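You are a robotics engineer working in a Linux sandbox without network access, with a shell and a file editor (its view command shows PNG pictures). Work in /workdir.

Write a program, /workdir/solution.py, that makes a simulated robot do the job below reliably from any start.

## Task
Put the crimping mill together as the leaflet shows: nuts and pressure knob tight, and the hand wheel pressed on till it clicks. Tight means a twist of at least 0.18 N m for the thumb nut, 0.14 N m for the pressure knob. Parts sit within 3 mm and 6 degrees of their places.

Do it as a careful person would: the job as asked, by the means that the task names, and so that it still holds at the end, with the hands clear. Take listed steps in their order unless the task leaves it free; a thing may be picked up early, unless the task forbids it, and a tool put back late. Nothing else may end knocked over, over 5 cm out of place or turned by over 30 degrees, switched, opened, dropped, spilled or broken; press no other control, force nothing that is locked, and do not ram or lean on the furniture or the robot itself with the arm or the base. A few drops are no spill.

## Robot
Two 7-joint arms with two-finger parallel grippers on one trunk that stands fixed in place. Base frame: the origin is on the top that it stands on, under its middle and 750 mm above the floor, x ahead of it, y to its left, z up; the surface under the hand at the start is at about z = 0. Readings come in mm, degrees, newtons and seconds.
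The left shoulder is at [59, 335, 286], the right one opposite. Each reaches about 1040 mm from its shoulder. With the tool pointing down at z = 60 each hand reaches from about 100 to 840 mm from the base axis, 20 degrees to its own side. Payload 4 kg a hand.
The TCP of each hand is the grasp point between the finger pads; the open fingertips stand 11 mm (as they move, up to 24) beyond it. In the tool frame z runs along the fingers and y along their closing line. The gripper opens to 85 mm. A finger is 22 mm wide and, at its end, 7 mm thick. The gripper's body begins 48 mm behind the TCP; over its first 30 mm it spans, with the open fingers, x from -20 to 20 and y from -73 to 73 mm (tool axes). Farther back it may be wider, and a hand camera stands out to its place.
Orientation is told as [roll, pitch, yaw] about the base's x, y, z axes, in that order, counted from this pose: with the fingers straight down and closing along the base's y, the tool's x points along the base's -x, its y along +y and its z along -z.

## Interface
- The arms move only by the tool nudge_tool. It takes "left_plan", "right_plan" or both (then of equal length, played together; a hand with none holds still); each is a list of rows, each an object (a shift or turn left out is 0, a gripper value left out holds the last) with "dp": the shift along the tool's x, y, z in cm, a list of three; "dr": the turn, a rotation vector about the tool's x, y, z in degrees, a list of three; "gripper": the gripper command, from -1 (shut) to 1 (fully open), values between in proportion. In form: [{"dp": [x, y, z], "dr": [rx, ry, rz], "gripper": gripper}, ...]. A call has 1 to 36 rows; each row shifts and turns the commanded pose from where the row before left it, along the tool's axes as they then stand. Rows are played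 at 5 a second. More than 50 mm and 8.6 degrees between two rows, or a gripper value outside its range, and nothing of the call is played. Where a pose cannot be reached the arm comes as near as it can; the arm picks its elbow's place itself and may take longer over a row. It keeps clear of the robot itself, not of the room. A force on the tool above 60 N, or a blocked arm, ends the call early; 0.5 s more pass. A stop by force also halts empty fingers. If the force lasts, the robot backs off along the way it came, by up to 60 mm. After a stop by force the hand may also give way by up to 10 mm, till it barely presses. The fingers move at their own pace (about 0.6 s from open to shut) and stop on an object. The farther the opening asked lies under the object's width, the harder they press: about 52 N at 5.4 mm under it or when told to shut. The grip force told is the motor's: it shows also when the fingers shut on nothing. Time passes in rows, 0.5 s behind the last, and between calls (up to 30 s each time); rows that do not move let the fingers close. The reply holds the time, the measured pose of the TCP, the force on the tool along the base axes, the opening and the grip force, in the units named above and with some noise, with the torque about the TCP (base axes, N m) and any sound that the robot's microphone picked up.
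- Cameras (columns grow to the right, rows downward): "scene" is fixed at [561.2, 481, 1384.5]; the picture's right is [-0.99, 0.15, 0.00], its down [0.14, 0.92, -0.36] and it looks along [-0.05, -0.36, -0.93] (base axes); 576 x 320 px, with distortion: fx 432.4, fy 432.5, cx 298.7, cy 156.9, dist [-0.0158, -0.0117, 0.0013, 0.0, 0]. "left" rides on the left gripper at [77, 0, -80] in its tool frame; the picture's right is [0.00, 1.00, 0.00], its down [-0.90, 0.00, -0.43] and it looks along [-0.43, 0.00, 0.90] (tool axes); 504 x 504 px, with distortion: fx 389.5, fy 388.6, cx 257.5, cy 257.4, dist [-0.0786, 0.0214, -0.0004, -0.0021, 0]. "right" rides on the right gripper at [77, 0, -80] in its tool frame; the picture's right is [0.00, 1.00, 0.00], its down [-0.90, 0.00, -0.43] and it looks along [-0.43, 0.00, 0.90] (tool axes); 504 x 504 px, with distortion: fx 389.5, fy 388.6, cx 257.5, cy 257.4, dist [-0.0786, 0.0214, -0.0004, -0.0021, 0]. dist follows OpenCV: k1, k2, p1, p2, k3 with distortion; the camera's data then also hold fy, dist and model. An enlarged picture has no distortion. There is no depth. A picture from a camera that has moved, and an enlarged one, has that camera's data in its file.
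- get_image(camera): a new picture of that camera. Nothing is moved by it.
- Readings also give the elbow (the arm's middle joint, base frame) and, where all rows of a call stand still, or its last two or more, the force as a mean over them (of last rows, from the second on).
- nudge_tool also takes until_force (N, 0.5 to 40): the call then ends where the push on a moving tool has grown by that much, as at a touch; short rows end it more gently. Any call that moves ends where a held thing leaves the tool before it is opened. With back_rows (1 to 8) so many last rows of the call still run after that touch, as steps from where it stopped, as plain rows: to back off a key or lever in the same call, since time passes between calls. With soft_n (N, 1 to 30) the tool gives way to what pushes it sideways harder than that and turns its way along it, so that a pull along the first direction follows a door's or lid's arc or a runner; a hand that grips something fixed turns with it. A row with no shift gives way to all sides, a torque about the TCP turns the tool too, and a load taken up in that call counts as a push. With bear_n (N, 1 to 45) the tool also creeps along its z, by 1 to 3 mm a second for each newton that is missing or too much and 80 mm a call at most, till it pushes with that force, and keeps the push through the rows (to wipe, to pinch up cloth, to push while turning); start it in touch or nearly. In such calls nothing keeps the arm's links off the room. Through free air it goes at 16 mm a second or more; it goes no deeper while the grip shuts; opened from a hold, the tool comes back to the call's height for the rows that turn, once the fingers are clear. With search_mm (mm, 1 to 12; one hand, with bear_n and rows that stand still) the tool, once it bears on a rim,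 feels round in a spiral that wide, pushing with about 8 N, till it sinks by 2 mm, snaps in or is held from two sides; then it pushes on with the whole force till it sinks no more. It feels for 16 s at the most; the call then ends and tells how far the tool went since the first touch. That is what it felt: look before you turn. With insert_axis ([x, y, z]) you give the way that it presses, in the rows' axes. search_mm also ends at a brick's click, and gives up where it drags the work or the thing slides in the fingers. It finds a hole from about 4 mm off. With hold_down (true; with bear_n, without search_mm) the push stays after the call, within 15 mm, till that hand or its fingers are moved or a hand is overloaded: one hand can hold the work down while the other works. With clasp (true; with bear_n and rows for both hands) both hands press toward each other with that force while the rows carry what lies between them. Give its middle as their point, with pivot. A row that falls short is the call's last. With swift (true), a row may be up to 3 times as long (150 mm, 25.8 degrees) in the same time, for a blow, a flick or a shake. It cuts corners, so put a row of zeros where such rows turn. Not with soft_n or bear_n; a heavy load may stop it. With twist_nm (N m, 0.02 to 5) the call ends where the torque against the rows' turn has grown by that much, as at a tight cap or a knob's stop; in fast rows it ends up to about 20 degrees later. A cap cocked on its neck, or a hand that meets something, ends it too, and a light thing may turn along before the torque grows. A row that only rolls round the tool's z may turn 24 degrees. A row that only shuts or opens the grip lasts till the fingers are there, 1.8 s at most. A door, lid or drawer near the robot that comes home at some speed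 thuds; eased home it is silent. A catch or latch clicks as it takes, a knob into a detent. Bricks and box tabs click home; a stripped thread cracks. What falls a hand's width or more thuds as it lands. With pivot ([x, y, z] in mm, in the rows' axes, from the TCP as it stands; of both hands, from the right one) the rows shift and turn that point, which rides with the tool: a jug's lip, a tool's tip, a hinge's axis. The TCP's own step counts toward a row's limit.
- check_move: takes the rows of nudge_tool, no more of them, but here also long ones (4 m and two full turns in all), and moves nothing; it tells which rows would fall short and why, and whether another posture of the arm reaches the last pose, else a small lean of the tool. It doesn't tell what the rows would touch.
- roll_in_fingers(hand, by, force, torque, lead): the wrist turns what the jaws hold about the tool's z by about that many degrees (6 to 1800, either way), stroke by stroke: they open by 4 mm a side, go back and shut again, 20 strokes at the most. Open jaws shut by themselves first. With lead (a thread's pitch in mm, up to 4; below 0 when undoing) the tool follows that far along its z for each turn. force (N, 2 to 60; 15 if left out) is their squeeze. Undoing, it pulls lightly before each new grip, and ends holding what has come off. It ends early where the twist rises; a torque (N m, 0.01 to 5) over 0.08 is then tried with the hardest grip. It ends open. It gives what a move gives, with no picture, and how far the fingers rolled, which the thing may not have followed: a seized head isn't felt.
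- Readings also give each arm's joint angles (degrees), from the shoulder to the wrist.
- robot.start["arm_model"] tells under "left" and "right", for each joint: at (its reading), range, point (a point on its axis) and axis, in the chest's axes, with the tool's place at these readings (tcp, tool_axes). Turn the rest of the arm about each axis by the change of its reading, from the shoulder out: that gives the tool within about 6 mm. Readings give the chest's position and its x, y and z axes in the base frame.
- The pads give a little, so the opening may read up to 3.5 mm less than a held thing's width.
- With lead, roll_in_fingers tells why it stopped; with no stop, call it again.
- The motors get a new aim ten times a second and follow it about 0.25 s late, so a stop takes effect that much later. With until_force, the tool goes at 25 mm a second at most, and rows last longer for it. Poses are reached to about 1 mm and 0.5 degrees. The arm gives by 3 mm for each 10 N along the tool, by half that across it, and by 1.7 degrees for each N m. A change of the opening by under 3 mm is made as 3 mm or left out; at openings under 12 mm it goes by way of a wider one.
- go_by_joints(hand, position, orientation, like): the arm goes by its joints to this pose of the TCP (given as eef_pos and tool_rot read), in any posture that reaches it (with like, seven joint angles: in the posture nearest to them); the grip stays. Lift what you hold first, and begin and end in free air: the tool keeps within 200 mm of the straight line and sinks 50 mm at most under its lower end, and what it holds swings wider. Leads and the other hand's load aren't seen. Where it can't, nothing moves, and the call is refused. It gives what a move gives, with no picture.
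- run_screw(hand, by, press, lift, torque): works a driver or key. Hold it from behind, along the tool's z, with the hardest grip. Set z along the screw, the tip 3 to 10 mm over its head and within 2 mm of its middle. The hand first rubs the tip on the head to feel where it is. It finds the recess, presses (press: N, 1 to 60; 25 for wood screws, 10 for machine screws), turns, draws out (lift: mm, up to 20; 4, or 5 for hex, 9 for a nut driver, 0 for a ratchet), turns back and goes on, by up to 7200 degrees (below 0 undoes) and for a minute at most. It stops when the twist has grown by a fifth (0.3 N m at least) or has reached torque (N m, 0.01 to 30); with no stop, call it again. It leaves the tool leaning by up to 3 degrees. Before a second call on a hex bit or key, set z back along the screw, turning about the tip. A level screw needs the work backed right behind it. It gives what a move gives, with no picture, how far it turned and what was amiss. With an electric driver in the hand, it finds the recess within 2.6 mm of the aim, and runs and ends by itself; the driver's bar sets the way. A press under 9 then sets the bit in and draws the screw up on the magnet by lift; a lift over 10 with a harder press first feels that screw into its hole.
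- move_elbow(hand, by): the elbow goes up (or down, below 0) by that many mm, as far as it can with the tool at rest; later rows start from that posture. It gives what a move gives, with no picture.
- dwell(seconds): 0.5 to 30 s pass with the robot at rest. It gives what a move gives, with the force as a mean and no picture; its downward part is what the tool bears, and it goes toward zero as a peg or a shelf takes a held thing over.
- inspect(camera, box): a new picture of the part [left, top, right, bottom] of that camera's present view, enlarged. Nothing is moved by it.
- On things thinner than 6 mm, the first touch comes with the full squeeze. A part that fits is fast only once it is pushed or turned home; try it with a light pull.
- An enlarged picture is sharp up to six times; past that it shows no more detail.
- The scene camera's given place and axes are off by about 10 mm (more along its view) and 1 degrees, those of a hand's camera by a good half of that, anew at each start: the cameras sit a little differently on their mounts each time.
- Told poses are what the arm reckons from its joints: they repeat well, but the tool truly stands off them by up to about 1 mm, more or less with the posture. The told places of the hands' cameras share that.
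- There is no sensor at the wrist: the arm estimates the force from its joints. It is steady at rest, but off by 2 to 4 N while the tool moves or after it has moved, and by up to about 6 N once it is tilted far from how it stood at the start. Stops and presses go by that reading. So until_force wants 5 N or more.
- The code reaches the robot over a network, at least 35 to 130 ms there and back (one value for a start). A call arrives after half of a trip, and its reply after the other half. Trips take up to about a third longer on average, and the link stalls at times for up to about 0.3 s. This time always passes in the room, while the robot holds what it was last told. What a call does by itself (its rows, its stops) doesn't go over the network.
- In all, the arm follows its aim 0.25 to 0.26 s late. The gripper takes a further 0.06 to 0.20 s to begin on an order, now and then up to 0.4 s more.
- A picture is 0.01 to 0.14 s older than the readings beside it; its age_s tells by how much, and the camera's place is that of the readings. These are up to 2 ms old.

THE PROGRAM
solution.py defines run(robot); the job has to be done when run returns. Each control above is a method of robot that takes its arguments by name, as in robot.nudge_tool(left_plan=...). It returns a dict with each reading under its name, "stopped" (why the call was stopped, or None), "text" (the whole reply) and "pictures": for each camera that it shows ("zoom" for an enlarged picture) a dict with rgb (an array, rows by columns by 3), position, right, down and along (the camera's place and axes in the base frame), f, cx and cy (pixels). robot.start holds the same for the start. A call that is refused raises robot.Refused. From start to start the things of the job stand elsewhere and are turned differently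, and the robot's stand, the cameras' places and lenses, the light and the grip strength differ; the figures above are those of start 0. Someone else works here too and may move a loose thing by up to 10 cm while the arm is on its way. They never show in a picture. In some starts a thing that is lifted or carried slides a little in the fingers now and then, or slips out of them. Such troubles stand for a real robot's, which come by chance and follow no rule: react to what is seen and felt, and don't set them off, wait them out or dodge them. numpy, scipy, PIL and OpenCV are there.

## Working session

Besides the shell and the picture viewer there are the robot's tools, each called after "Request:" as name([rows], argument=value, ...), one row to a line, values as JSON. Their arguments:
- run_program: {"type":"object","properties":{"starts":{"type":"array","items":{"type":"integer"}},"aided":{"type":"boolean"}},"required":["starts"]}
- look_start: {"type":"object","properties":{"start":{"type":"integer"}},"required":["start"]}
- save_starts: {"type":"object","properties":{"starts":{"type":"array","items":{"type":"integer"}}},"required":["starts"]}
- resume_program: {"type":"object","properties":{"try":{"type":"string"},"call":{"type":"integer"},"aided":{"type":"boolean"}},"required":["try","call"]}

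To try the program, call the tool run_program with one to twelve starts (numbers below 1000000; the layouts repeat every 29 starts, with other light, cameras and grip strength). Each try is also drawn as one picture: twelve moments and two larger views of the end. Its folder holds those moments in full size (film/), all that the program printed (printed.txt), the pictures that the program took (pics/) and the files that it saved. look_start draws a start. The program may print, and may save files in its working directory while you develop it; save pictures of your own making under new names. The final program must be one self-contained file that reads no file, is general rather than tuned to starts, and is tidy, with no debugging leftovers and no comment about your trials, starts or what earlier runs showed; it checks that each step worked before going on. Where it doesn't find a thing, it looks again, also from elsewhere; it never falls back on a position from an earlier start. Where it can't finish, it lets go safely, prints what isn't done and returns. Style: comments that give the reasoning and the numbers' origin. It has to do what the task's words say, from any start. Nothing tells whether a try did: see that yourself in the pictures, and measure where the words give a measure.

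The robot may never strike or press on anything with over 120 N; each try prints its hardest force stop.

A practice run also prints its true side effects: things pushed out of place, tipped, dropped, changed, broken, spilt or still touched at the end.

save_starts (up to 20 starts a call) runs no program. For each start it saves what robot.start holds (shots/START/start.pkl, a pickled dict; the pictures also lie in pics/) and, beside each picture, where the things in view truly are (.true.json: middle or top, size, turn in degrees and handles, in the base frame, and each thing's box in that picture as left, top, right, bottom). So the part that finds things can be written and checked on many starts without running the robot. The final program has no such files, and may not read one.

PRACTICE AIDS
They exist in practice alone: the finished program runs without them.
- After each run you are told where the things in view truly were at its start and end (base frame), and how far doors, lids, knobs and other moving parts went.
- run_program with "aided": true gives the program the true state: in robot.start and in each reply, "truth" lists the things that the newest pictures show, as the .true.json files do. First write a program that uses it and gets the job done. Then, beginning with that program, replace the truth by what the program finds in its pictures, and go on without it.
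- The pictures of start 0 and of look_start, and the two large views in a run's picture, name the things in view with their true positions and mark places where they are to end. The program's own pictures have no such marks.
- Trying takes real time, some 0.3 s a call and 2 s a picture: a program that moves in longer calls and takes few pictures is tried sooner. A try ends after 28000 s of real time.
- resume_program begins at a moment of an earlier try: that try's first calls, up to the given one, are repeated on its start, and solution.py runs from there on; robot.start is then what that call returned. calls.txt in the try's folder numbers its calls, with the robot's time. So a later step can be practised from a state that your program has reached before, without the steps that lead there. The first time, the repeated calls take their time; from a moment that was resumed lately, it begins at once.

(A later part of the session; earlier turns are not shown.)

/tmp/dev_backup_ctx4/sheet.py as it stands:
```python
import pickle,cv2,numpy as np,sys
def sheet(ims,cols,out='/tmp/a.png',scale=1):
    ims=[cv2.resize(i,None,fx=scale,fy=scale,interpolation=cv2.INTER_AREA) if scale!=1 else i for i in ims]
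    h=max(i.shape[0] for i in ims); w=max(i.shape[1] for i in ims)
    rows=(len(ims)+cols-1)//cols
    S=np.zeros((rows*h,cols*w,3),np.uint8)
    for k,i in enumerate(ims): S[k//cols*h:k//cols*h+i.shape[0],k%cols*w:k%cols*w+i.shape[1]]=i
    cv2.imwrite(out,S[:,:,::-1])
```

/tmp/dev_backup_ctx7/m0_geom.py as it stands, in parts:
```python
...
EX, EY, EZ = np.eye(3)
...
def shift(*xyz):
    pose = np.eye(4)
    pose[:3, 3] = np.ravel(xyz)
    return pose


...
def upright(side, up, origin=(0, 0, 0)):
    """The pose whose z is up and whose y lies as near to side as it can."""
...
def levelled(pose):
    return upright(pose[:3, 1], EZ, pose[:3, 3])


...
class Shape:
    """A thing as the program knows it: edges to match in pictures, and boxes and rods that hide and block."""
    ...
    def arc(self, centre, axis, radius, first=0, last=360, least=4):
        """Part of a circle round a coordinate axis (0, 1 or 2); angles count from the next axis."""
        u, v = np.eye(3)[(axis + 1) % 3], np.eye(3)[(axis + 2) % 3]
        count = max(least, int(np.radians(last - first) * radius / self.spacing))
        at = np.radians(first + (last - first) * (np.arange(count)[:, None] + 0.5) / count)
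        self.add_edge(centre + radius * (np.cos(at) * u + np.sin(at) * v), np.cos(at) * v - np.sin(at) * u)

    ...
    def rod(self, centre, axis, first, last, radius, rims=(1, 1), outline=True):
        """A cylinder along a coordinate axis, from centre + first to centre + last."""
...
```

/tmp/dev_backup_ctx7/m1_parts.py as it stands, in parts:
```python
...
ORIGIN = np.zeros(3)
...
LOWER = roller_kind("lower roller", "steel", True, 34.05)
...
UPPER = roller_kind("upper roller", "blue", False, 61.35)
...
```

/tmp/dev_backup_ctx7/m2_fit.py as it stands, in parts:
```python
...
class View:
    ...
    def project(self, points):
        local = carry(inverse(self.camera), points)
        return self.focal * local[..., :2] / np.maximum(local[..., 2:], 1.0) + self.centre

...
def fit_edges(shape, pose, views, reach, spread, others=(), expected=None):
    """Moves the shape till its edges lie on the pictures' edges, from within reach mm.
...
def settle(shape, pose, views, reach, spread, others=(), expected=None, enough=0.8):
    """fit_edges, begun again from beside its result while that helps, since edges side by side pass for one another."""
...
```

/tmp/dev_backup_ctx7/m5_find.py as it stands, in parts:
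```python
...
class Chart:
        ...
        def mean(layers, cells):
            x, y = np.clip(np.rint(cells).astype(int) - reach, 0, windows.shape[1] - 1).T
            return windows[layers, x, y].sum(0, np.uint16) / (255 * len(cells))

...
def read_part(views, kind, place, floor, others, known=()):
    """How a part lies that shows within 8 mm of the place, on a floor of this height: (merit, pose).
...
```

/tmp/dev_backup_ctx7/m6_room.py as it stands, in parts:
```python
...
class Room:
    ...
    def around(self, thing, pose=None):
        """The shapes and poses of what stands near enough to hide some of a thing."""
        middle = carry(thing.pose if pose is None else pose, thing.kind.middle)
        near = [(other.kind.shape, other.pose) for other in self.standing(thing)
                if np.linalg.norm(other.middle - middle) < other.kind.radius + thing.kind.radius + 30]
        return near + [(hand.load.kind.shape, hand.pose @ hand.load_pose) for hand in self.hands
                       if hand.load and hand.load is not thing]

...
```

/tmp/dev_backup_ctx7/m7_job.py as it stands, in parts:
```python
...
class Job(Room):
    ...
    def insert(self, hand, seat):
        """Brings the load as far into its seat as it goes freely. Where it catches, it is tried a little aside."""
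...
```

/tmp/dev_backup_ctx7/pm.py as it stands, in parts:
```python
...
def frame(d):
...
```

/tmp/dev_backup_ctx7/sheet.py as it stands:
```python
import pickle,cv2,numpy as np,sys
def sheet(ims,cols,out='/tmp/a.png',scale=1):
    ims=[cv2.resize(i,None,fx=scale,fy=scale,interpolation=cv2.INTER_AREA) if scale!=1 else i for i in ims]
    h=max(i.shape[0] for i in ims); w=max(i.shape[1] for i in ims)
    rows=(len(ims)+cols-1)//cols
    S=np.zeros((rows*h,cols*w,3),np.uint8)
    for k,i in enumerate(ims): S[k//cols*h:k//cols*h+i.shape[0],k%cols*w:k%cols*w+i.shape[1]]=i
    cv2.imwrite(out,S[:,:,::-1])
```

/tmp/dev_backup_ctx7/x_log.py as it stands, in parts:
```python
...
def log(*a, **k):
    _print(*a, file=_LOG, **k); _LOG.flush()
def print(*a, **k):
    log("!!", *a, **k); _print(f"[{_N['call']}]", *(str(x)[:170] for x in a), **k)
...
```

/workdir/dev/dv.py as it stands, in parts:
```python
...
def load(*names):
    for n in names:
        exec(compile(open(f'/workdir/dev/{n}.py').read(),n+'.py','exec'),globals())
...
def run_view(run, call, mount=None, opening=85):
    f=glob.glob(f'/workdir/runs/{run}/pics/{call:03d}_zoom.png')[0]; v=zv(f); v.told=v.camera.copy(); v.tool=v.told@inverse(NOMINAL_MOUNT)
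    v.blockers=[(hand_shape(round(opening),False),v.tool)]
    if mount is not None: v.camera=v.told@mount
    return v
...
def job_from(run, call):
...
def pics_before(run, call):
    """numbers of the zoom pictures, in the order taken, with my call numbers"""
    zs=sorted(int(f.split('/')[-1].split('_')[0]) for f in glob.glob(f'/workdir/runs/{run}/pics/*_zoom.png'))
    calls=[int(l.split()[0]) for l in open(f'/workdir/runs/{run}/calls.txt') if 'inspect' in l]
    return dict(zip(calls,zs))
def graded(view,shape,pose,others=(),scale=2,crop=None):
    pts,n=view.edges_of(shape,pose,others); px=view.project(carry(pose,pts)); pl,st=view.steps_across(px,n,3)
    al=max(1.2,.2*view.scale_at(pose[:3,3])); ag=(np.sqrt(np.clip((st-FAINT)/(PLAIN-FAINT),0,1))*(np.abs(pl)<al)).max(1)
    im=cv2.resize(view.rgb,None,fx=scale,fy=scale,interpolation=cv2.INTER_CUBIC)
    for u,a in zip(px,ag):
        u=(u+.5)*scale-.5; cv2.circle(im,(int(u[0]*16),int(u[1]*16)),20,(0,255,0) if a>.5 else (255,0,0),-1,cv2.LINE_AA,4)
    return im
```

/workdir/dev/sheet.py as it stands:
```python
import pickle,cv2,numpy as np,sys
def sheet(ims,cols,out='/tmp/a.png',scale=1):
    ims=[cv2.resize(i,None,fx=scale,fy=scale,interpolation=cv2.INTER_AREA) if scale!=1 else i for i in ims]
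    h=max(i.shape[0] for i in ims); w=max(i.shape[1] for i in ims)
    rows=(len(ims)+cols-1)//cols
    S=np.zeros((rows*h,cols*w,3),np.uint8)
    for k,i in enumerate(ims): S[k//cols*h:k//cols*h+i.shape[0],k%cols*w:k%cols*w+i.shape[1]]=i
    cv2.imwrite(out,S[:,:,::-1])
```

View /tmp/o.png

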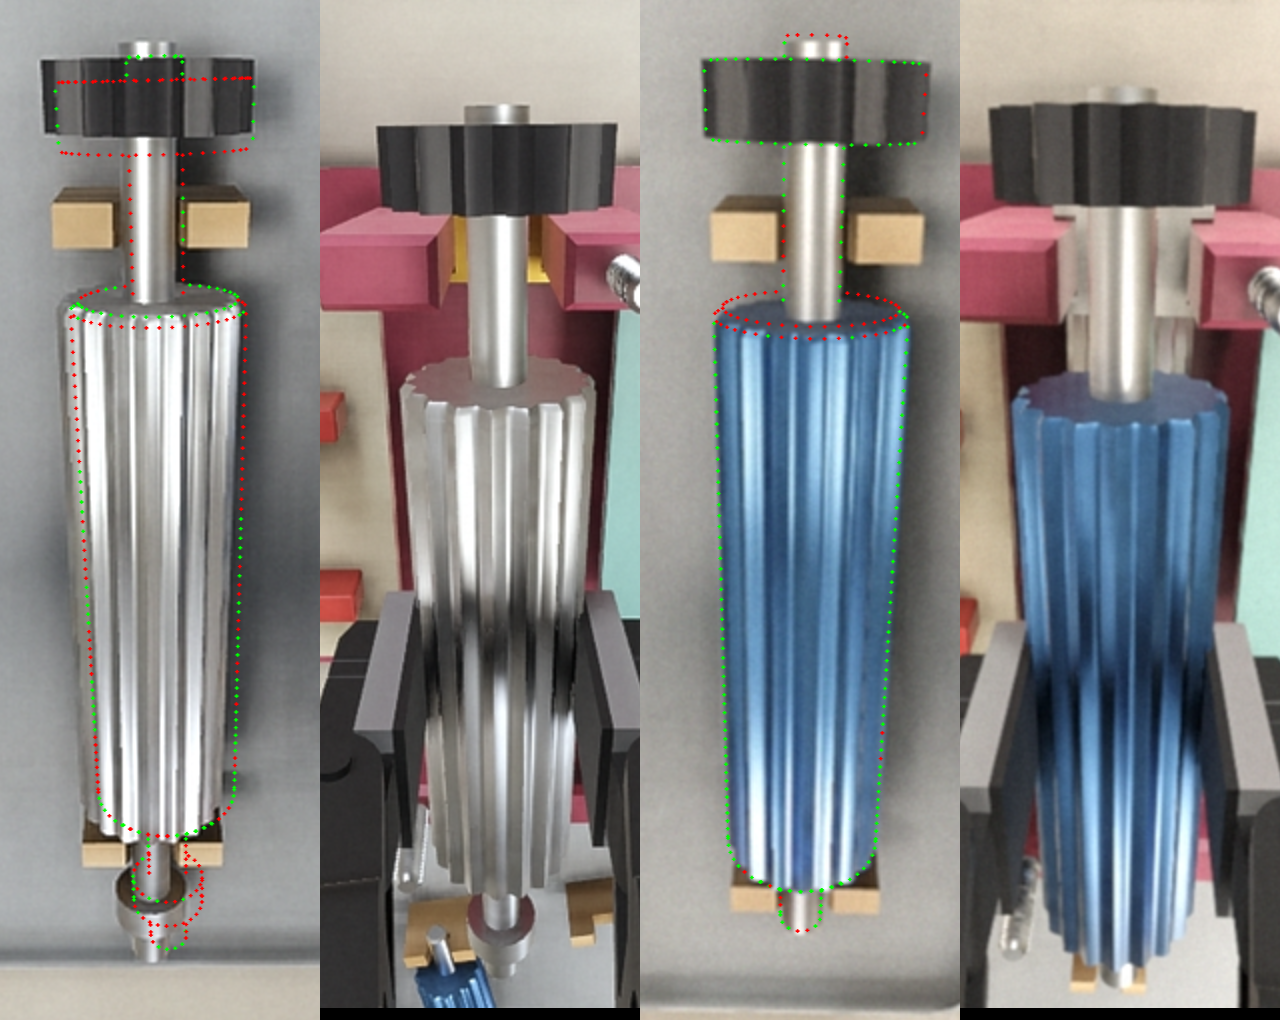

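```bash
cd /workdir/dev; export OMP_NUM_THREADS=1
cat > /tmp/c2.py <<'E'
import sys,re; sys.path.insert(0,'/workdir/dev')
from dv import *
for s in (2,3,4):
    print([ (t['name'],t['centre'],t.get('size'),t['yaw'],t['foot_top_z']) for t in json.load(open(f'/workdir/shots/{s}/pics/000_scene.true.json'))['things'] if 'roller' in t['name']])
S=[]
for run,exam,seat,kind in (('027_start2',512,529,LOWER),('027_start2',582,598,UPPER),('027_start3',216,233,LOWER),('027_start3',283,299,UPPER),('027_start4',650,673,LOWER),('027_start4',920,936,UPPER)):
    m=pics_before(run,0); cs=[c for c in m if c<=exam][-2:]
    job=job_from(run,seat)
    side=[l for l in open(f'/workdir/runs/{run}/log.txt') if 'plan '+kind.name in l][-1].split()[3]
    h=[h for h in job.hands if h.side==side][0]
    views=[run_view(run,m[c],h.mount) for c in cs]
    st=int(run.split('start')[1]); tr=[t for t in json.load(open(f'/workdir/shots/{st}/pics/000_scene.true.json'))['things'] if t['name'].startswith(kind.name[:5])][0]
    sc,pose=read_part(views,kind,np.array(tr['centre']),5,[])
    print(run,kind.name,side,sc,pose[:3,3]); S.append((kind,views,pose,[],(3,3,3,.3,2,2)))
    th=[t for t in job.parts if t.kind is kind][0]
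    cs=[c for c in m if c<=seat][-2:]; views=[run_view(run,m[c],h.mount) for c in cs]
    S.append((kind,views,th.pose,job.around(th),(1,1,.5,.3,.3,.5)))
def shape_of(p,driven):
    s=Shape(1.87)
    s.rod(ORIGIN,0,-p['L'],p['L'],p['R'],rims=(0,0)); 
    for x in (-p['L2'],p['L2']): s.arc(x*EX,0,p['R2'])
    s.rod(ORIGIN,0,-p['g0'],-p['L'],4,rims=(0,0)); s.rod(ORIGIN,0,-p['g1'],-p['g0'],p['Rg']); s.rod(ORIGIN,0,-p['e0'],-p['g1'],4,rims=(1,0))
    if driven:
        s.rod(ORIGIN,0,p['L'],p['c0'],4,rims=(0,0)); s.rod(ORIGIN,0,p['c0'],p['c1'],p['Rc']); s.rod(ORIGIN,0,p['c1'],p['e1'],4,rims=(0,1))
    else: s.rod(ORIGIN,0,p['L'],p['e2'],4,rims=(0,1))
    return s
p=dict(L=49,R=13.95,L2=49.7,R2=13.5,g0=72,g1=81,Rg=14.3,e0=83.5,c0=73,c1=80,Rc=7.5,e1=91,e2=69.2)
def ev(p,show=False):
    sh={LOWER:shape_of(p,True),UPPER:shape_of(p,False)}
    fs=[fit_edges(sh[k],T,v,2,sp,o) for k,v,T,o,sp in S]
    if show: print([(round(f.support,2),f.pose[2,3].round(1)) for f in fs])
    return np.mean([f.support for f in fs])
print('old',[round(fit_edges(k.shape,T,v,2,sp,o).support,2) for k,v,T,o,sp in S])
best=ev(p,True)
for step in (.6,.6,.3):
    for k in p:
        for d in (-step,step):
            q=dict(p); q[k]+=d; e=ev(q)
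            if e>best+.001: p,best=q,e; break
    print(round(best,3),{k:round(v,2) for k,v in p.items()})
ev(p,True)
E
python3 /tmp/c2.py
```

```text
[('lower roller', [611.0, -266.0, 25.0], [27.0, 27.0, 175.0], -139.0, [10.0, 40.0]), ('upper roller', [568.0, -318.0, 25.0], [27.0, 27.0, 153.0], -139.0, [10.0, 40.0])]
[('lower roller', [496.0, -372.0, 25.0], [27.0, 27.0, 175.0], 168.0, [10.0, 40.0]), ('upper roller', [428.0, -369.0, 25.0], [27.0, 27.0, 153.0], 168.0, [10.0, 40.0])]
[('lower roller', [615.0, -276.0, 25.0], [27.0, 27.0, 175.0], -135.0, [10.0, 40.0]), ('upper roller', [576.0, -332.0, 25.0], [27.0, 27.0, 153.0], -135.0, [10.0, 40.0])]
027_start2 lower roller right 0.688554685107897 [ 615.18 -269.28   21.07]
027_start2 upper roller right 0.8113008183594592 [ 565.2  -312.83   21.41]
027_start3 lower roller right 0.5003449919156354 [ 495.48 -373.01   18.6 ]
027_start3 upper roller right 0.6181566310194522 [ 429.56 -361.13   22.52]
027_start4 lower roller right 0.5929310322982105 [ 620.79 -281.11   19.35]
027_start4 upper roller right 0.7550696081139848 [ 572.84 -328.97   19.64]
old [np.float64(0.75), np.float64(0.63), np.float64(0.81), np.float64(0.68), np.float64(0.53), np.float64(0.76), np.float64(0.71), np.float64(0.7), np.float64(0.61), np.float64(0.58), np.float64(0.75), np.float64(0.62)]
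[(np.float64(0.74), np.float64(20.4)), (np.float64(0.64), np.float64(32.7)), (np.float64(0.77), np.float64(22.9)), (np.float64(0.76), np.float64(60.8)), (np.float64(0.55), np.float64(17.7)), (np.float64(0.8), np.float64(34.0)), (np.float64(0.66), np.float64(22.1)), (np.float64(0.81), np.float64(61.4)), (np.float64(0.62), np.float64(20.1)), (np.float64(0.65), np.float64(30.9)), (np.float64(0.74), np.float64(20.1)), (np.float64(0.71), np.float64(58.2))]
0.785 {'L': 49.6, 'R': 13.95, 'L2': 49.1, 'R2': 13.5, 'g0': 72, 'g1': 81, 'Rg': 13.7, 'e0': 83.5, 'c0': 73, 'c1': 80, 'Rc': 7.5, 'e1': 91, 'e2': 68.6}
0.796 {'L': 49.6, 'R': 13.95, 'L2': 49.1, 'R2': 13.5, 'g0': 72, 'g1': 81, 'Rg': 13.1, 'e0': 83.5, 'c0': 73, 'c1': 80, 'Rc': 7.5, 'e1': 91.6, 'e2': 68.6}
0.8 {'L': 49.9, 'R': 13.95, 'L2': 49.1, 'R2': 13.5, 'g0': 72, 'g1': 81, 'Rg': 13.1, 'e0': 83.5, 'c0': 73, 'c1': 80, 'Rc': 7.5, 'e1': 91.6, 'e2': 68.3}
[(np.float64(0.79), np.float64(21.8)), (np.float64(0.9), np.float64(32.7)), (np.float64(0.91), np.float64(23.4)), (np.float64(0.89), np.float64(60.6)), (np.float64(0.54), np.float64(17.5)), (np.float64(0.88), np.float64(33.9)), (np.float64(0.68), np.float64(22.3)), (np.float64(0.89), np.float64(61.5)), (np.float64(0.66), np.float64(20.3)), (np.float64(0.71), np.float64(31.3)), (np.float64(0.91), np.float64(20.4)), (np.float64(0.85), np.float64(58.3))]
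```

```bash
cd /workdir/dev; export OMP_NUM_THREADS=1
python3 - <<'E'
s=open('/tmp/c2.py').read()
s=s.replace("S.append((kind,views,pose,[],(3,3,3,.3,2,2)))","""
    pose=levelled(upright(np.cross(EZ,pose[:3,0]),EZ,(*pose[:2,3],25+job.frame.pose[2,3])))
    c=[settle(kind.shape,pose@shift(x,y,0),views,3,(3,3,.1,.1,.1,2)) for x in (-6,-3,0,3,6) for y in (-2,0,2)]; pose=max(c,key=lambda f:f.support).pose; print(pose[:3,3],max(f.support for f in c))
    S.append((kind,views,pose,[],(3,3,.3,.1,.1,2)))""")
s=s.replace("p=dict(L=49,R=13.95,L2=49.7,R2=13.5,g0=72,g1=81,Rg=14.3,e0=83.5,c0=73,c1=80,Rc=7.5,e1=91,e2=69.2)","p=dict(L=49,R=13.5,L2=49,R2=13,g0=72,g1=80,Rg=13.3,e0=83,c0=73,c1=80,Rc=7.5,e1=91,e2=68.5,r=4)").replace(",4,rims",",p['r'],rims")
s=s.replace("print([(round(f.support,2),f.pose[2,3].round(1)) for f in fs])","print(np.array([(f.support,f.pose[2,3]) for f in fs]).T)").replace("(.6,.6,.3)","(.5,.5,.5,.25)")
s+='''
ims=[]
for k,v,T,o,sp in S[::2][:4]:
    sh=shape_of(p,k is LOWER); f=fit_edges(sh,T,v,2,sp,o); c=int(v[1].project(f.pose[:3,3])[0]*2.2)
    ims.append(graded(v[1],sh,f.pose,scale=2.2)[0:1000,c-150:c+150])
cv2.imwrite('/tmp/o.png',np.hstack(ims)[:,:,::-1])
'''
open('/tmp/c2.py','w').write(s)
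E
python3 /tmp/c2.py | tail -22
```

```text
[('lower roller', [615.0, -276.0, 25.0], [27.0, 27.0, 175.0], -135.0, [10.0, 40.0]), ('upper roller', [576.0, -332.0, 25.0], [27.0, 27.0, 153.0], -135.0, [10.0, 40.0])]
027_start2 lower roller right 0.688554685107897 [ 615.18 -269.28   21.07]
[ 615.92 -269.45   24.18] 0.7292652243806977
027_start2 upper roller right 0.8113008183594592 [ 565.2  -312.83   21.41]
[ 565.62 -313.3    24.06] 0.7918836936149427
027_start3 lower roller right 0.5003449919156354 [ 495.48 -373.01   18.6 ]
[ 495.74 -375.73   24.86] 0.7107370647180054
027_start3 upper roller right 0.6181566310194522 [ 429.56 -361.13   22.52]
[ 430.05 -361.87   24.82] 0.7542826892262336
027_start4 lower roller right 0.5929310322982105 [ 620.79 -281.11   19.35]
[ 620.13 -280.23   21.59] 0.5458078376801612
027_start4 upper roller right 0.7550696081139848 [ 572.84 -328.97   19.64]
[ 573.15 -329.24   21.23] 0.730710409472335
old [np.float64(0.72), np.float64(0.63), np.float64(0.78), np.float64(0.68), np.float64(0.72), np.float64(0.76), np.float64(0.77), np.float64(0.7), np.float64(0.54), np.float64(0.58), np.float64(0.72), np.float64(0.62)]
[[ 0.72  0.58  0.78  0.59  0.72  0.65  0.75  0.54  0.55  0.69  0.61  0.51]
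 [24.17 32.89 24.43 60.27 24.69 33.72 25.07 60.78 21.58 30.52 21.54 57.14]]
0.717 {'L': 48.5, 'R': 13.0, 'L2': 49, 'R2': 12.5, 'g0': 72, 'g1': 80.5, 'Rg': 13.8, 'e0': 82.5, 'c0': 73, 'c1': 80, 'Rc': 7.0, 'e1': 91, 'e2': 68.5, 'r': 3.5}
0.745 {'L': 48.5, 'R': 13.0, 'L2': 49, 'R2': 12.5, 'g0': 71.5, 'g1': 80.5, 'Rg': 13.3, 'e0': 82.5, 'c0': 73, 'c1': 80, 'Rc': 7.0, 'e1': 91, 'e2': 69.0, 'r': 3.5}
0.745 {'L': 48.5, 'R': 13.0, 'L2': 49, 'R2': 12.5, 'g0': 71.5, 'g1': 80.5, 'Rg': 13.3, 'e0': 82.5, 'c0': 73, 'c1': 80, 'Rc': 7.0, 'e1': 91, 'e2': 69.0, 'r': 3.5}
0.746 {'L': 48.5, 'R': 13.0, 'L2': 49, 'R2': 12.5, 'g0': 71.5, 'g1': 80.5, 'Rg': 13.3, 'e0': 82.5, 'c0': 72.75, 'c1': 80, 'Rc': 7.0, 'e1': 91, 'e2': 69.0, 'r': 3.5}
[[ 0.8   0.67  0.83  0.65  0.8   0.83  0.81  0.84  0.66  0.59  0.81  0.65]
 [24.47 32.69 24.38 60.88 25.04 34.6  25.01 61.68 21.49 30.71 21.5  57.95]]
```

View /tmp/o.png

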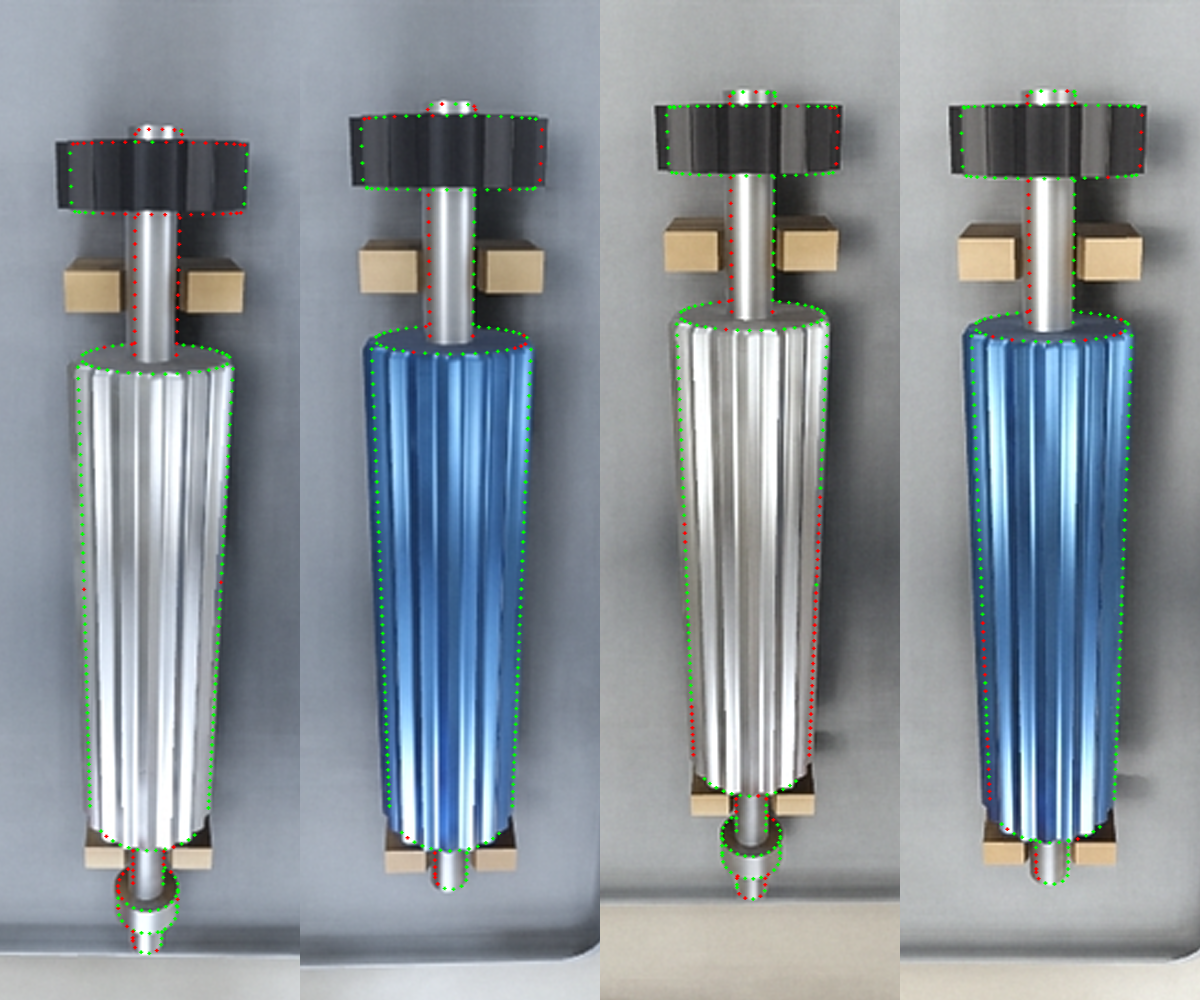

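```bash
cd /workdir/dev; export OMP_NUM_THREADS=1
python3 - <<'E'
s=open('/tmp/c2.py').read()
s=s.replace("s.rod(ORIGIN,0,-p['g1'],-p['g0'],p['Rg']);","s.rod(ORIGIN,0,-p['g1'],-p['g0'],p['Ro'],rims=(0,0)); [s.arc(-x*EX,0,p['Rg']) for x in (p['g0']-.2,p['g1']+.2)];")
s=s.replace("p=dict(L=49,R=13.5,L2=49,R2=13,g0=72,g1=80,Rg=13.3,e0=83,c0=73,c1=80,Rc=7.5,e1=91,e2=68.5,r=4)","p=dict(L=48.5,R=13.95,L2=49,R2=13.2,g0=72,g1=80.5,Rg=13.5,Ro=14.8,e0=83,c0=73,c1=80,Rc=7.5,e1=91,e2=69,r=4)")
s=s.replace("for k in p:\n","for k in [k for k in p if k not in ('R','r','Ro','L')]:\n")
s=s.replace("print('old'","del S[8:]\nprint('old'")
open('/tmp/c2.py','w').write(s)
E
python3 /tmp/c2.py | tail -9
```

```text
old [np.float64(0.72), np.float64(0.63), np.float64(0.78), np.float64(0.68), np.float64(0.72), np.float64(0.76), np.float64(0.77), np.float64(0.7)]
[[ 0.87  0.66  0.87  0.8   0.84  0.9   0.89  0.83]
 [24.13 32.4  23.97 60.68 24.78 33.86 24.66 61.39]]
0.854 {'L': 48.5, 'R': 13.95, 'L2': 49, 'R2': 12.7, 'g0': 72, 'g1': 80.5, 'Rg': 14.0, 'Ro': 14.8, 'e0': 83, 'c0': 73, 'c1': 80, 'Rc': 7.5, 'e1': 91, 'e2': 69, 'r': 4}
0.854 {'L': 48.5, 'R': 13.95, 'L2': 49, 'R2': 12.7, 'g0': 72, 'g1': 80.5, 'Rg': 14.0, 'Ro': 14.8, 'e0': 83, 'c0': 73, 'c1': 80, 'Rc': 7.5, 'e1': 91, 'e2': 69, 'r': 4}
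0.854 {'L': 48.5, 'R': 13.95, 'L2': 49, 'R2': 12.7, 'g0': 72, 'g1': 80.5, 'Rg': 14.0, 'Ro': 14.8, 'e0': 83, 'c0': 73, 'c1': 80, 'Rc': 7.5, 'e1': 91, 'e2': 69, 'r': 4}
0.862 {'L': 48.5, 'R': 13.95, 'L2': 49, 'R2': 12.7, 'g0': 72, 'g1': 80.75, 'Rg': 14.0, 'Ro': 14.8, 'e0': 82.75, 'c0': 73, 'c1': 80, 'Rc': 7.5, 'e1': 91, 'e2': 69, 'r': 4}
[[ 0.87  0.68  0.88  0.85  0.87  0.9   0.92  0.93]
 [24.09 32.5  23.95 60.75 24.76 33.76 24.68 61.21]]
```

View /tmp/o.png

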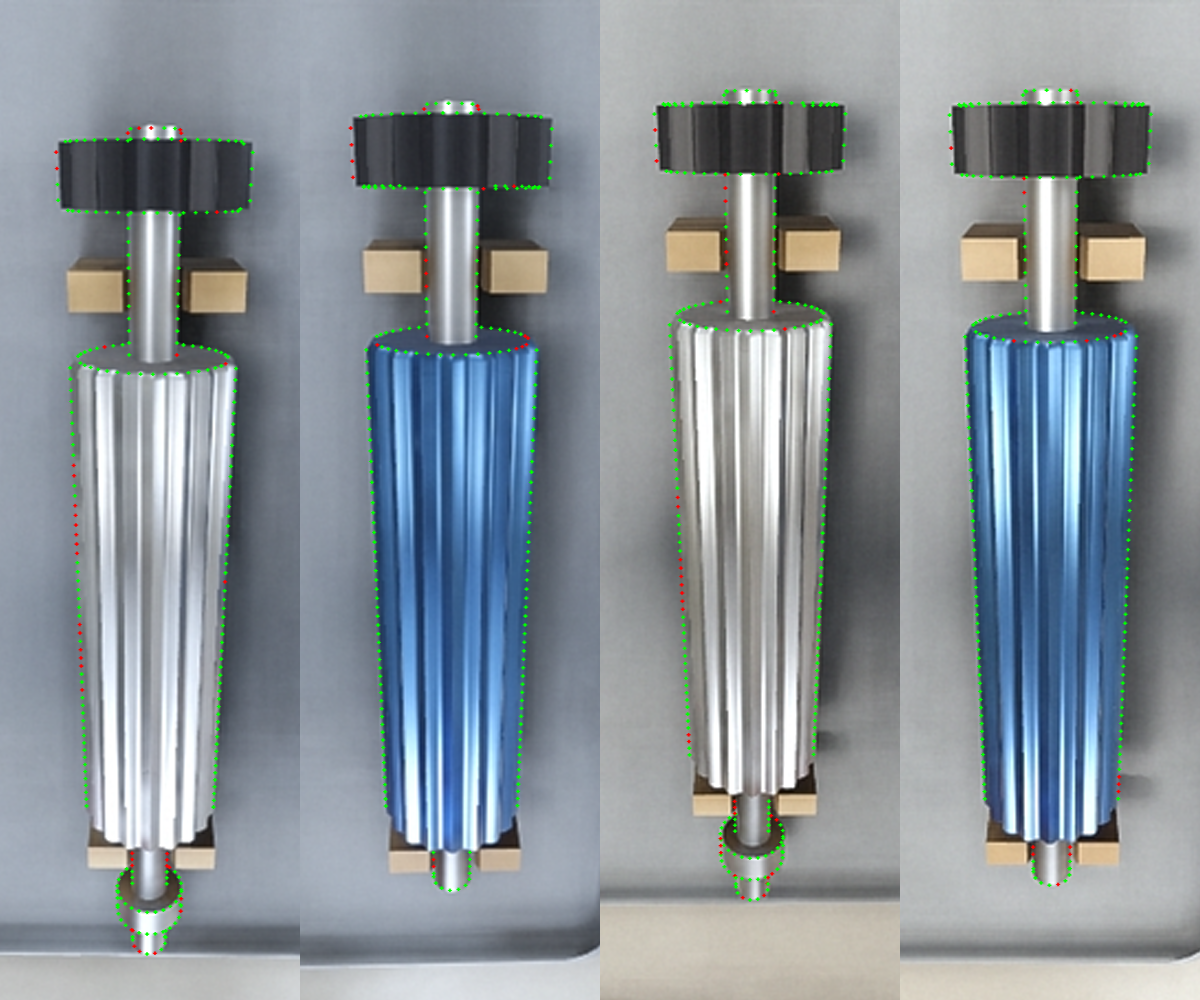

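```bash
cd /workdir/runs; awk '/== pressure knob at call 1294/,/== pressure knob at call 1304/' 027_start4/log.txt | sed -E 's/ real=[0-9.]+//; s/ M=\[[^]]*\]//' | cut -c1-330; echo; awk '/== hand wheel/,0' 027_start3/log.txt | sed -E 's/ real=[0-9.]+//; s/ M=\[[^]]*\]//' | cut -c1-250 | head -48
```

```text
== pressure knob at call 1294 t 2152.0 real 3485 cpu 452
      #1295 t=2157.4 nudge_ r n=21  p=[151.9, 283.0, 341.0] r=[2.9, -12.7, 122.4] F=[2.3, 0.4, 0.3] w=85.2 g=0.1 ['right hand out of reach, approached as far as the arm can: row 18 (row 18: the arm would meet the other arm; short by 11.0 mm and 2.0 degrees)']
      #1296 t=2158.3 move_e r n=0 {'by': 300} p=[152.0, 283.0, 341.1] r=[2.9, -12.9, 122.3] F=[2.3, 0.4, 0.4] w=85.2 g=0.0 ['right hand out of reach, approached as far as the arm can: row 1']
      #1297 t=2159.1 nudge_ r n=4  p=[152.0, 283.0, 341.1] r=[2.9, -12.9, 122.3] F=[2.4, 0.4, 0.4] w=85.2 g=0.0 ['right hand out of reach, approached as far as the arm can: row 1 (row 1: the arm would meet the other arm; short by 35.0 mm and 6.0 degrees)']
      #1298 t=2160.1 move_e r n=0 {'by': 300} p=[152.0, 283.0, 341.1] r=[2.9, -12.9, 122.3] F=[2.3, 0.4, 0.4] w=85.2 g=0.0 ['right hand out of reach, approached as far as the arm can: row 1']
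      #1299 t=2160.9 nudge_ r n=4  p=[152.0, 283.0, 341.1] r=[2.9, -12.9, 122.3] F=[2.3, 0.4, 0.4] w=85.2 g=0.0 ['right hand out of reach, approached as far as the arm can: row 1 (row 1: the arm would meet the other arm; short by 35.0 mm and 6.0 degrees)']
      #1300 t=2161.8 move_e r n=0 {'by': 300} p=[152.0, 283.0, 341.1] r=[2.9, -12.9, 122.3] F=[2.3, 0.4, 0.4] w=85.2 g=0.1 ['right hand out of reach, approached as far as the arm can: row 1']
!! Trying again: the right hand stays 73 mm and 12 degrees short of its goal.
      #1301 t=2162.6 nudge_ l n=1  p=[419.0, 596.3, 365.0] r=[0.2, 0.0, -143.9] F=[-0.7, 0.1, 1.5] w=85.2 g=0.1 
      #1302 t=2163.4 nudge_ r n=1  p=[152.0, 283.0, 341.1] r=[2.9, -12.9, 122.3] F=[2.4, 0.4, 0.5] w=85.2 g=0.1 
      #1303 t=2167.1 nudge_ r n=14  p=[400.1, -49.6, 307.5] r=[2.9, 29.7, 140.6] F=[-0.4, -0.9, 0.6] w=85.2 g=0.0 
   frame True sup 0.97 n 123 moved [-1.84  0.82  0.43  0.04  0.13  0.04]
== pressure knob at call 1304 t 2167.1 real 3499 cpu 453

== hand wheel at call 494 t 1220.3 real 2080 cpu 186
      #495 t=1229.0 nudge_ l n=36  p=[434.4, 171.3, 116.0] r=[4.8, -7.2, -124.8] F=[-0.1, 0.4, -0.1] w=84.8 g=0.1 
      #496 t=1230.8 nudge_ l n=6  p=[419.1, 211.8, 113.7] r=[0.2, -10.0, -91.4] F=[1.2, 0.2, 0.5] w=84.8 g=0.1 
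      #498 t=1232.0 nudge_ l n=3  p=[420.7, 272.0, 92.9] r=[0.2, -10.0, -91.5] F=[0.4, 1.2, -0.1] w=84.8 g=0.1 
   read hand wheel merit 0.53 at [421.9 276.6  31.8] tilt 5 moved [-0.19  0.04 -0.33  4.46 -0.55  0.6 ]
   plan hand wheel  left cost 2.0 drop 0.0 tilt 11 lean 31 hold 1.00
      #500 t=1234.4 nudge_ l n=1  p=[420.7, 271.8, 92.7] r=[-0.3, -10.0, -91.4] F=[0.3, 0.9, 0.0] w=54.8 g=0.2 
      #501 t=1235.5 nudge_ l n=2  p=[425.4, 271.9, 87.2] r=[-4.6, -10.7, -89.8] F=[0.2, 0.1, 0.6] w=54.8 g=0.0 
      #502 t=1237.8 nudge_ l n=9 {'until_force': 8} p=[422.1, 271.1, 47.9] r=[-4.6, -10.7, -89.8] F=[0.5, 0.8, -1.0] w=54.8 g=0.1 
      #503 t=1239.3 nudge_ l n=1  p=[422.2, 270.9, 48.0] r=[-4.6, -10.5, -89.8] F=[0.1, 0.3, -1.1] w=46.0 g=50.9 
      #504 t=1241.1 nudge_ l n=6  p=[426.3, 271.5, 88.2] r=[-4.6, -10.5, -89.9] F=[1.0, 1.4, 0.7] w=46.0 g=50.4 
      #505 t=1249.0 nudge_ l n=36  p=[492.6, -217.5, 47.1] r=[-30.3, -8.7, 72.3] F=[-1.0, 3.0, -1.3] w=46.0 g=50.9 
   load True firm 0.68 n 442 slid 0.68 moved [-0.5   0.03 -0.26  0.23 -0.54  0.21]
   frame True sup 0.87 n 62 moved [-0.35  0.   -0.12  0.02  0.   -0.13]
      #508 t=1251.1 nudge_ l n=2  p=[495.4, -212.3, 47.2] r=[-30.0, -8.0, 72.3] F=[-1.0, 1.5, -2.3] w=46.0 g=50.2 
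   load True firm 0.66 n 442 slid 0.65 moved [-0.04  0.03  0.02 -0.02  0.17 -0.01]
   frame True sup 0.88 n 68 moved [-0.04  0.2  -0.08  0.    0.    0.06]
      #511 t=1254.0 nudge_ l n=6 {'until_force': 8} p=[501.5, -196.7, 47.5] r=[-30.0, -8.0, 72.3] F=[-1.3, 0.0, -1.2] w=46.0 g=50.6 
   inserted [ 0.39 -0.04 -0.65 -0.15 -0.19 -0.15]
      #512 t=1255.6 nudge_ r n=1  p=[419.8, -596.2, 365.8] r=[0.1, 0.0, 144.1] F=[1.8, -0.2, -0.6] w=6.7 g=0.0 
      #513 t=1260.6 nudge_ r n=22  p=[556.3, -58.2, 128.3] r=[0.0, -12.0, -113.0] F=[0.1, -0.9, -0.5] w=6.7 g=0.0 
      #514 t=1263.7 nudge_ r n=12 {'bear_n': 28, 'hold_down': True} p=[557.2, -59.2, 123.9] r=[0.5, -10.8, -113.1] F=[1.6, -0.9, -0.1] w=5.7 g=0.2 ['stops so far: 1, the hardest at 60 N', 'stopped in row 12 (right hand): the force on the tool passed 
      #515 t=1264.8 nudge_ l n=3  p=[501.4, -196.2, 47.6] r=[-30.0, -7.9, 72.1] F=[-2.3, -2.6, -1.2] w=46.0 g=50.5 ['stops so far: 1, the hardest at 60 N']
      #516 t=1266.0 nudge_ l n=3  p=[500.7, -196.1, 48.3] r=[-30.1, -7.6, 71.8] F=[-3.2, -6.1, -2.0] w=46.0 g=50.6 ['stops so far: 1, the hardest at 60 N']
      #517 t=1267.2 nudge_ l n=3  p=[500.7, -195.8, 48.5] r=[-30.1, -7.3, 71.5] F=[-4.1, -9.6, -2.5] w=46.0 g=50.9 ['stops so far: 1, the hardest at 60 N']
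      #518 t=1268.4 nudge_ l n=3  p=[500.8, -195.2, 48.8] r=[-30.1, -7.0, 71.3] F=[-4.0, -12.7, -3.8] w=46.0 g=50.5 ['stops so far: 1, the hardest at 60 N']
      #519 t=1269.6 nudge_ l n=3  p=[500.4, -193.7, 48.8] r=[-30.1, -6.8, 71.0] F=[-6.4, -14.0, -3.5] w=46.0 g=50.6 ['stops so far: 1, the hardest at 60 N']
      #520 t=1270.8 nudge_ l n=3  p=[501.1, -190.1, 48.7] r=[-30.1, -6.8, 70.9] F=[-7.4, -14.1, -3.5] w=46.0 g=50.9 ['stops so far: 1, the hardest at 60 N']
      #521 t=1271.9 nudge_ l n=3  p=[506.9, -180.3, 48.2] r=[-30.0, -7.3, 71.5] F=[-4.9, -7.5, -2.2] w=46.0 g=50.5 ['stops so far: 1, the hardest at 60 N']
      #522 t=1273.1 nudge_ l n=3  p=[506.7, -180.0, 48.5] r=[-30.1, -7.1, 71.3] F=[-5.9, -10.5, -2.5] w=46.0 g=50.3 ['stops so far: 1, the hardest at 60 N']
      #523 t=1274.3 nudge_ l n=3  p=[506.3, -179.6, 48.9] r=[-30.1, -6.7, 71.0] F=[-6.6, -15.0, -3.8] w=46.0 g=50.1 ['stops so far: 1, the hardest at 60 N']
      #524 t=1275.4 nudge_ l n=3  p=[507.2, -180.3, 47.8] r=[-30.0, -7.4, 71.6] F=[-4.1, -7.3, -2.3] w=46.0 g=50.1 ['stops so far: 1, the hardest at 60 N']
      #525 t=1276.6 nudge_ l n=3  p=[508.0, -181.0, 47.9] r=[-30.0, -7.7, 71.9] F=[-2.0, -2.5, -2.6] w=46.0 g=49.8 ['stops so far: 1, the hardest at 60 N']
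      #526 t=1277.8 nudge_ l n=3  p=[508.3, -181.2, 47.6] r=[-30.1, -7.8, 72.1] F=[-1.2, -1.2, -2.0] w=46.0 g=50.8 ['stops so far: 1, the hardest at 60 N']
      #527 t=1279.4 nudge_ r n=5  p=[557.1, -59.7, 174.3] r=[0.5, -10.9, -113.1] F=[1.8, 0.0, -1.1] w=5.7 g=0.0 ['stops so far: 1, the hardest at 60 N']
      #528 t=1284.2 nudge_ r n=21  p=[419.5, -596.2, 365.3] r=[0.1, 0.2, 143.8] F=[2.1, -2.2, -0.4] w=5.7 g=0.2 ['stops so far: 1, the hardest at 60 N']
      #529 t=1285.1 move_e r n=0 {'by': 300} p=[419.7, -595.7, 365.4] r=[0.2, 0.2, 143.9] F=[2.1, -2.1, -0.5] w=5.7 g=0.0 ['right hand out of reach, approached as far as the arm can: row 1', 'stops so far: 1, the hardest at 60 N']
      #530 t=1287.5 nudge_ l n=9  p=[493.6, -216.3, 46.9] r=[-30.0, -8.0, 72.3] F=[-0.2, 1.4, -1.8] w=45.6 g=50.8 ['stops so far: 1, the hardest at 60 N']
!! Trying again: the hand wheel doesn't click.
      #531 t=1295.2 nudge_ l n=35  p=[422.3, 271.8, 75.6] r=[-4.3, -9.6, -89.7] F=[0.6, 1.2, -1.4] w=45.6 g=50.2 ['stops so far: 1, the hardest at 60 N']
   load True firm 0.65 n 445 slid 0.65 moved [ 0.39 -0.1   0.07 -0.13 -1.34  0.18]
      #534 t=1298.3 nudge_ l n=9 {'until_force': 6} p=[422.4, 270.2, 47.7] r=[-4.2, -9.1, -89.8] F=[1.0, 0.2, 0.3] w=45.6 g=51.2 ['stops so far: 1, the hardest at 60 N', "stopped in row 9 (left hand): the force on the tool changed by as much as was a
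      #535 t=1299.4 nudge_ l n=1  p=[422.3, 270.1, 47.6] r=[-4.2, -9.1, -89.8] F=[0.5, 0.0, -0.1] w=49.6 g=0.0 ['stops so far: 1, the hardest at 60 N']
      #536 t=1300.6 nudge_ l n=1  p=[422.3, 270.1, 47.6] r=[-4.2, -9.1, -89.8] F=[0.6, 0.0, -0.1] w=85.3 g=0.1 ['stops so far: 1, the hardest at 60 N']
      #537 t=1301.4 nudge_ l n=1  p=[422.3, 270.1, 47.6] r=[-4.2, -9.1, -89.8] F=[0.7, 0.0, -0.2] w=85.3 g=0.1 ['stops so far: 1, the hardest at 60 N']
      #538 t=1302.8 nudge_ r n=1  p=[419.4, -595.8, 365.3] r=[0.2, 0.2, 143.9] F=[2.1, -2.1, -0.6] w=85.3 g=0.0 ['stops so far: 1, the hardest at 60 N']
      #539 t=1306.7 nudge_ l n=16  p=[419.4, 595.5, 365.4] r=[-0.2, -0.2, -143.8] F=[1.8, 0.1, 0.3] w=85.3 g=0.1 ['stops so far: 1, the hardest at 60 N']
      #540 t=1307.5 move_e l n=0 {'by': 300} p=[419.4, 595.5, 365.5] r=[-0.2, -0.2, -143.8] F=[1.7, 0.1, 0.1] w=85.3 g=0.1 ['left hand out of reach, approached as far as the arm can: row 1', 'stops so far: 1, the hardest at 60 N']
```

```bash
cd /workdir; ls runs | tr '\n' ' '; cat runs/024*/printed.txt | cut -c1-210 | tail -42
```

```text
003_start3 004_start3 005_start3 006_start3 007_start3 009_start3 010_start3 011_start3 012_start3 013_start3 014_start3 015_start3 016_start3 017_start3 018_start3 019_start3 020_start3 021_start3 022_start3 023_start3 024_start3 025_start29 025_start30 025_start33 026_start0 026_start1 026_start10 026_start13 026_start15 026_start18 026_start19 026_start2 026_start21 026_start24 026_start26 026_start4 027_start19 027_start2 027_start3 027_start4 0.0 [ 0.38  0.91 -0.17]
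0.0 [-0.38 -0.91  0.17]
hold 492.0 [88.2 11.4 53.3] F [ 2.  1. -1.] b [-58.4  -9.4 122.9] [-7. -8. 27.] [] None
push 493.2 [87.8 11.7 52.9] F [8. 1. 0.] b [-58.4  -9.4 122.9] [-7. -8. 27.] [] None
push 494.4 [87.4 11.7 52.9] F [13.  1.  1.] b [-58.4  -9.4 122.9] [-7. -8. 27.] [] None
push 495.6 [86.8 11.7 52.9] F [17.  1.  1.] b [-58.4  -9.4 122.9] [-7. -8. 27.] [] None
push 496.7 [85.6 11.4 52.7] F [23. -1.  2.] b [-58.4  -9.4 122.9] [-7. -8. 27.] ['heard: snap'] 'snap'
push 497.9 [85.2 11.7 52.6] F [29. -2.  4.] b [-58.4  -9.4 122.9] [-7. -8. 27.] [] None
push 499.1 [84.7 12.  52.6] F [30. -5.  5.] b [-58.5  -9.4 122.9] [-7. -8. 26.] [] None
push 500.3 [83.8 12.  52.4] F [31. -5.  8.] b [-58.5  -9.4 122.9] [-7. -8. 27.] [] None
back 501.5 [84.2 11.  52.6] F [ 8.  0. -0.] b [-58.5  -9.4 122.9] [-7. -8. 27.] [] None
back 502.6 [84.4 11.1 52.6] F [ 1.  0. -2.] b [-58.5  -9.4 122.9] [-7. -8. 27.] [] None
open 503.9 [83.3 11.2 53.8] F [-2.  1. -0.] b [-58.5  -9.4 122.9] [-7. -8. 27.] [] None
up 505.1 [83.4 11.2 53.5] F [-2.  1.  0.] b [-63.7 -11.8 149.5] [-1. -0. -0.] [] None
```

```bash
cd /workdir/runs; grep -v '^      #' 027_start19/log.txt | grep -vE "read .* merit 0\.[0-4]" | awk '/== paper guide/,0' | cut -c1-150 | head -32; ls 027_start19 | grep load | tr '\n' ' '; grep -h "load " 027_start*/log.txt | awk '$9-$4>0.06' | cut -c1-130
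```

```text
== paper guide at call 162 t 256.9 real 387 cpu 114
   read paper guide merit 0.88 at [ 817.5 -245.1   15.2] tilt 1
   read paper guide merit 0.85 at [ 757.9 -189.5   14.6] tilt 0
   sought paper guide
   read paper guide merit 0.82 at [ 758.4 -189.9   15.1] tilt 1 moved [-0.53  0.14  0.55 -0.24 -0.21  0.1 ]
   plan paper guide  right cost 0.9 drop 3.0 tilt 9 lean 10 hold 1.00
   load True firm 0.70 n 240 slid 0.70 moved [ 0.56  0.    0.3   0.02 -2.53 -0.03]
   frame True sup 0.78 n 379 moved [-0.26  0.2  -0.08  0.08 -0.09  0.19]
   load True firm 0.63 n 244 slid 0.76 moved [-3.88 -0.2   1.33  0.08 15.67  0.07]
   frame True sup 0.82 n 357 moved [-0.09 -0.45 -0.07 -0.    0.03 -0.09]
   load True firm 0.45 n 244 slid 0.77 moved [  2.5    0.12   1.5   -0.04 -15.44  -0.03]
   frame True sup 0.89 n 420 moved [-0.23  0.04  0.16 -0.04  0.1  -0.05]
   load True firm 0.60 n 240 slid 0.71 moved [-4.74  0.2   1.66 -0.01 13.26 -0.08]
   frame True sup 0.78 n 376 moved [ 0.12 -0.15 -0.11  0.04 -0.05 -0.08]
   load True firm 0.47 n 254 slid 0.68 moved [  2.    -0.01   2.04  -0.01 -11.78  -0.  ]
   frame True sup 0.86 n 405 moved [-0.04  0.27  0.06 -0.04  0.05  0.08]
   load True firm 0.65 n 254 slid 0.66 moved [-0.16 -0.2   0.07  0.08  0.41  0.05]
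   frame True sup 0.77 n 388 moved [ 0.23  0.01 -0.23  0.03 -0.12  0.06]
   inserted [-0.11 -0.26  0.99 -0.09  0.   -0.06]
   frame True sup 0.78 n 394 moved [-0.05 -0.03  0.1   0.01  0.    0.02]
   frame True sup 0.84 n 494 moved [-0.18 -0.29 -0.    0.03  0.02 -0.08]
   frame True sup 0.83 n 905 moved [ 0.05  0.35 -0.44  0.04  0.06 -0.02]
   seat paper guide off [-0.31 -0.21  7.67  0.57 -3.64  0.15] [(0.23, 282, 51.0), (0.23, 282, 51.3), (0.22, 326, 58.5), (0.16, 548, 51.1), (0.15, 548,
!! Trying again: the paper guide isn't seen at its seat.
   frame True sup 0.79 n 456 moved [-0.5  -0.9   0.47 -0.04 -0.07 -0.04]
== paper guide at call 238 t 337.6 real 494 cpu 132
   read paper guide merit 0.68 at [ 818.2 -245.8   14.7] tilt 3 moved [-0.19 -0.98 -0.49 -2.72 -0.34 -1.03]
   plan paper guide  right cost 1.8 drop 3.0 tilt 18 lean 15 hold 1.00
   load True firm 0.88 n 134 slid 0.89 moved [-0.46  0.07  0.   -0.04  0.72 -0.07]
   frame True sup 0.86 n 390 moved [ 0.5   0.66 -0.24 -0.04  0.09  0.05]
   load True firm 0.95 n 134 slid 0.95 moved [-0.02 -0.02 -0.   -0.13  0.09  0.07]
   frame True sup 0.85 n 369 moved [ 0.31 -0.04  0.17 -0.01 -0.03  0.01]
s0134_load.jpg s0137_load.jpg s0154_load.jpg s0157_load.jpg s0208_load.jpg s0211_load.jpg s0214_load.jpg s0217_load.jpg s0220_load.jpg s0223_load.jpg s0250_load.jpg s0253_load.jpg 
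```

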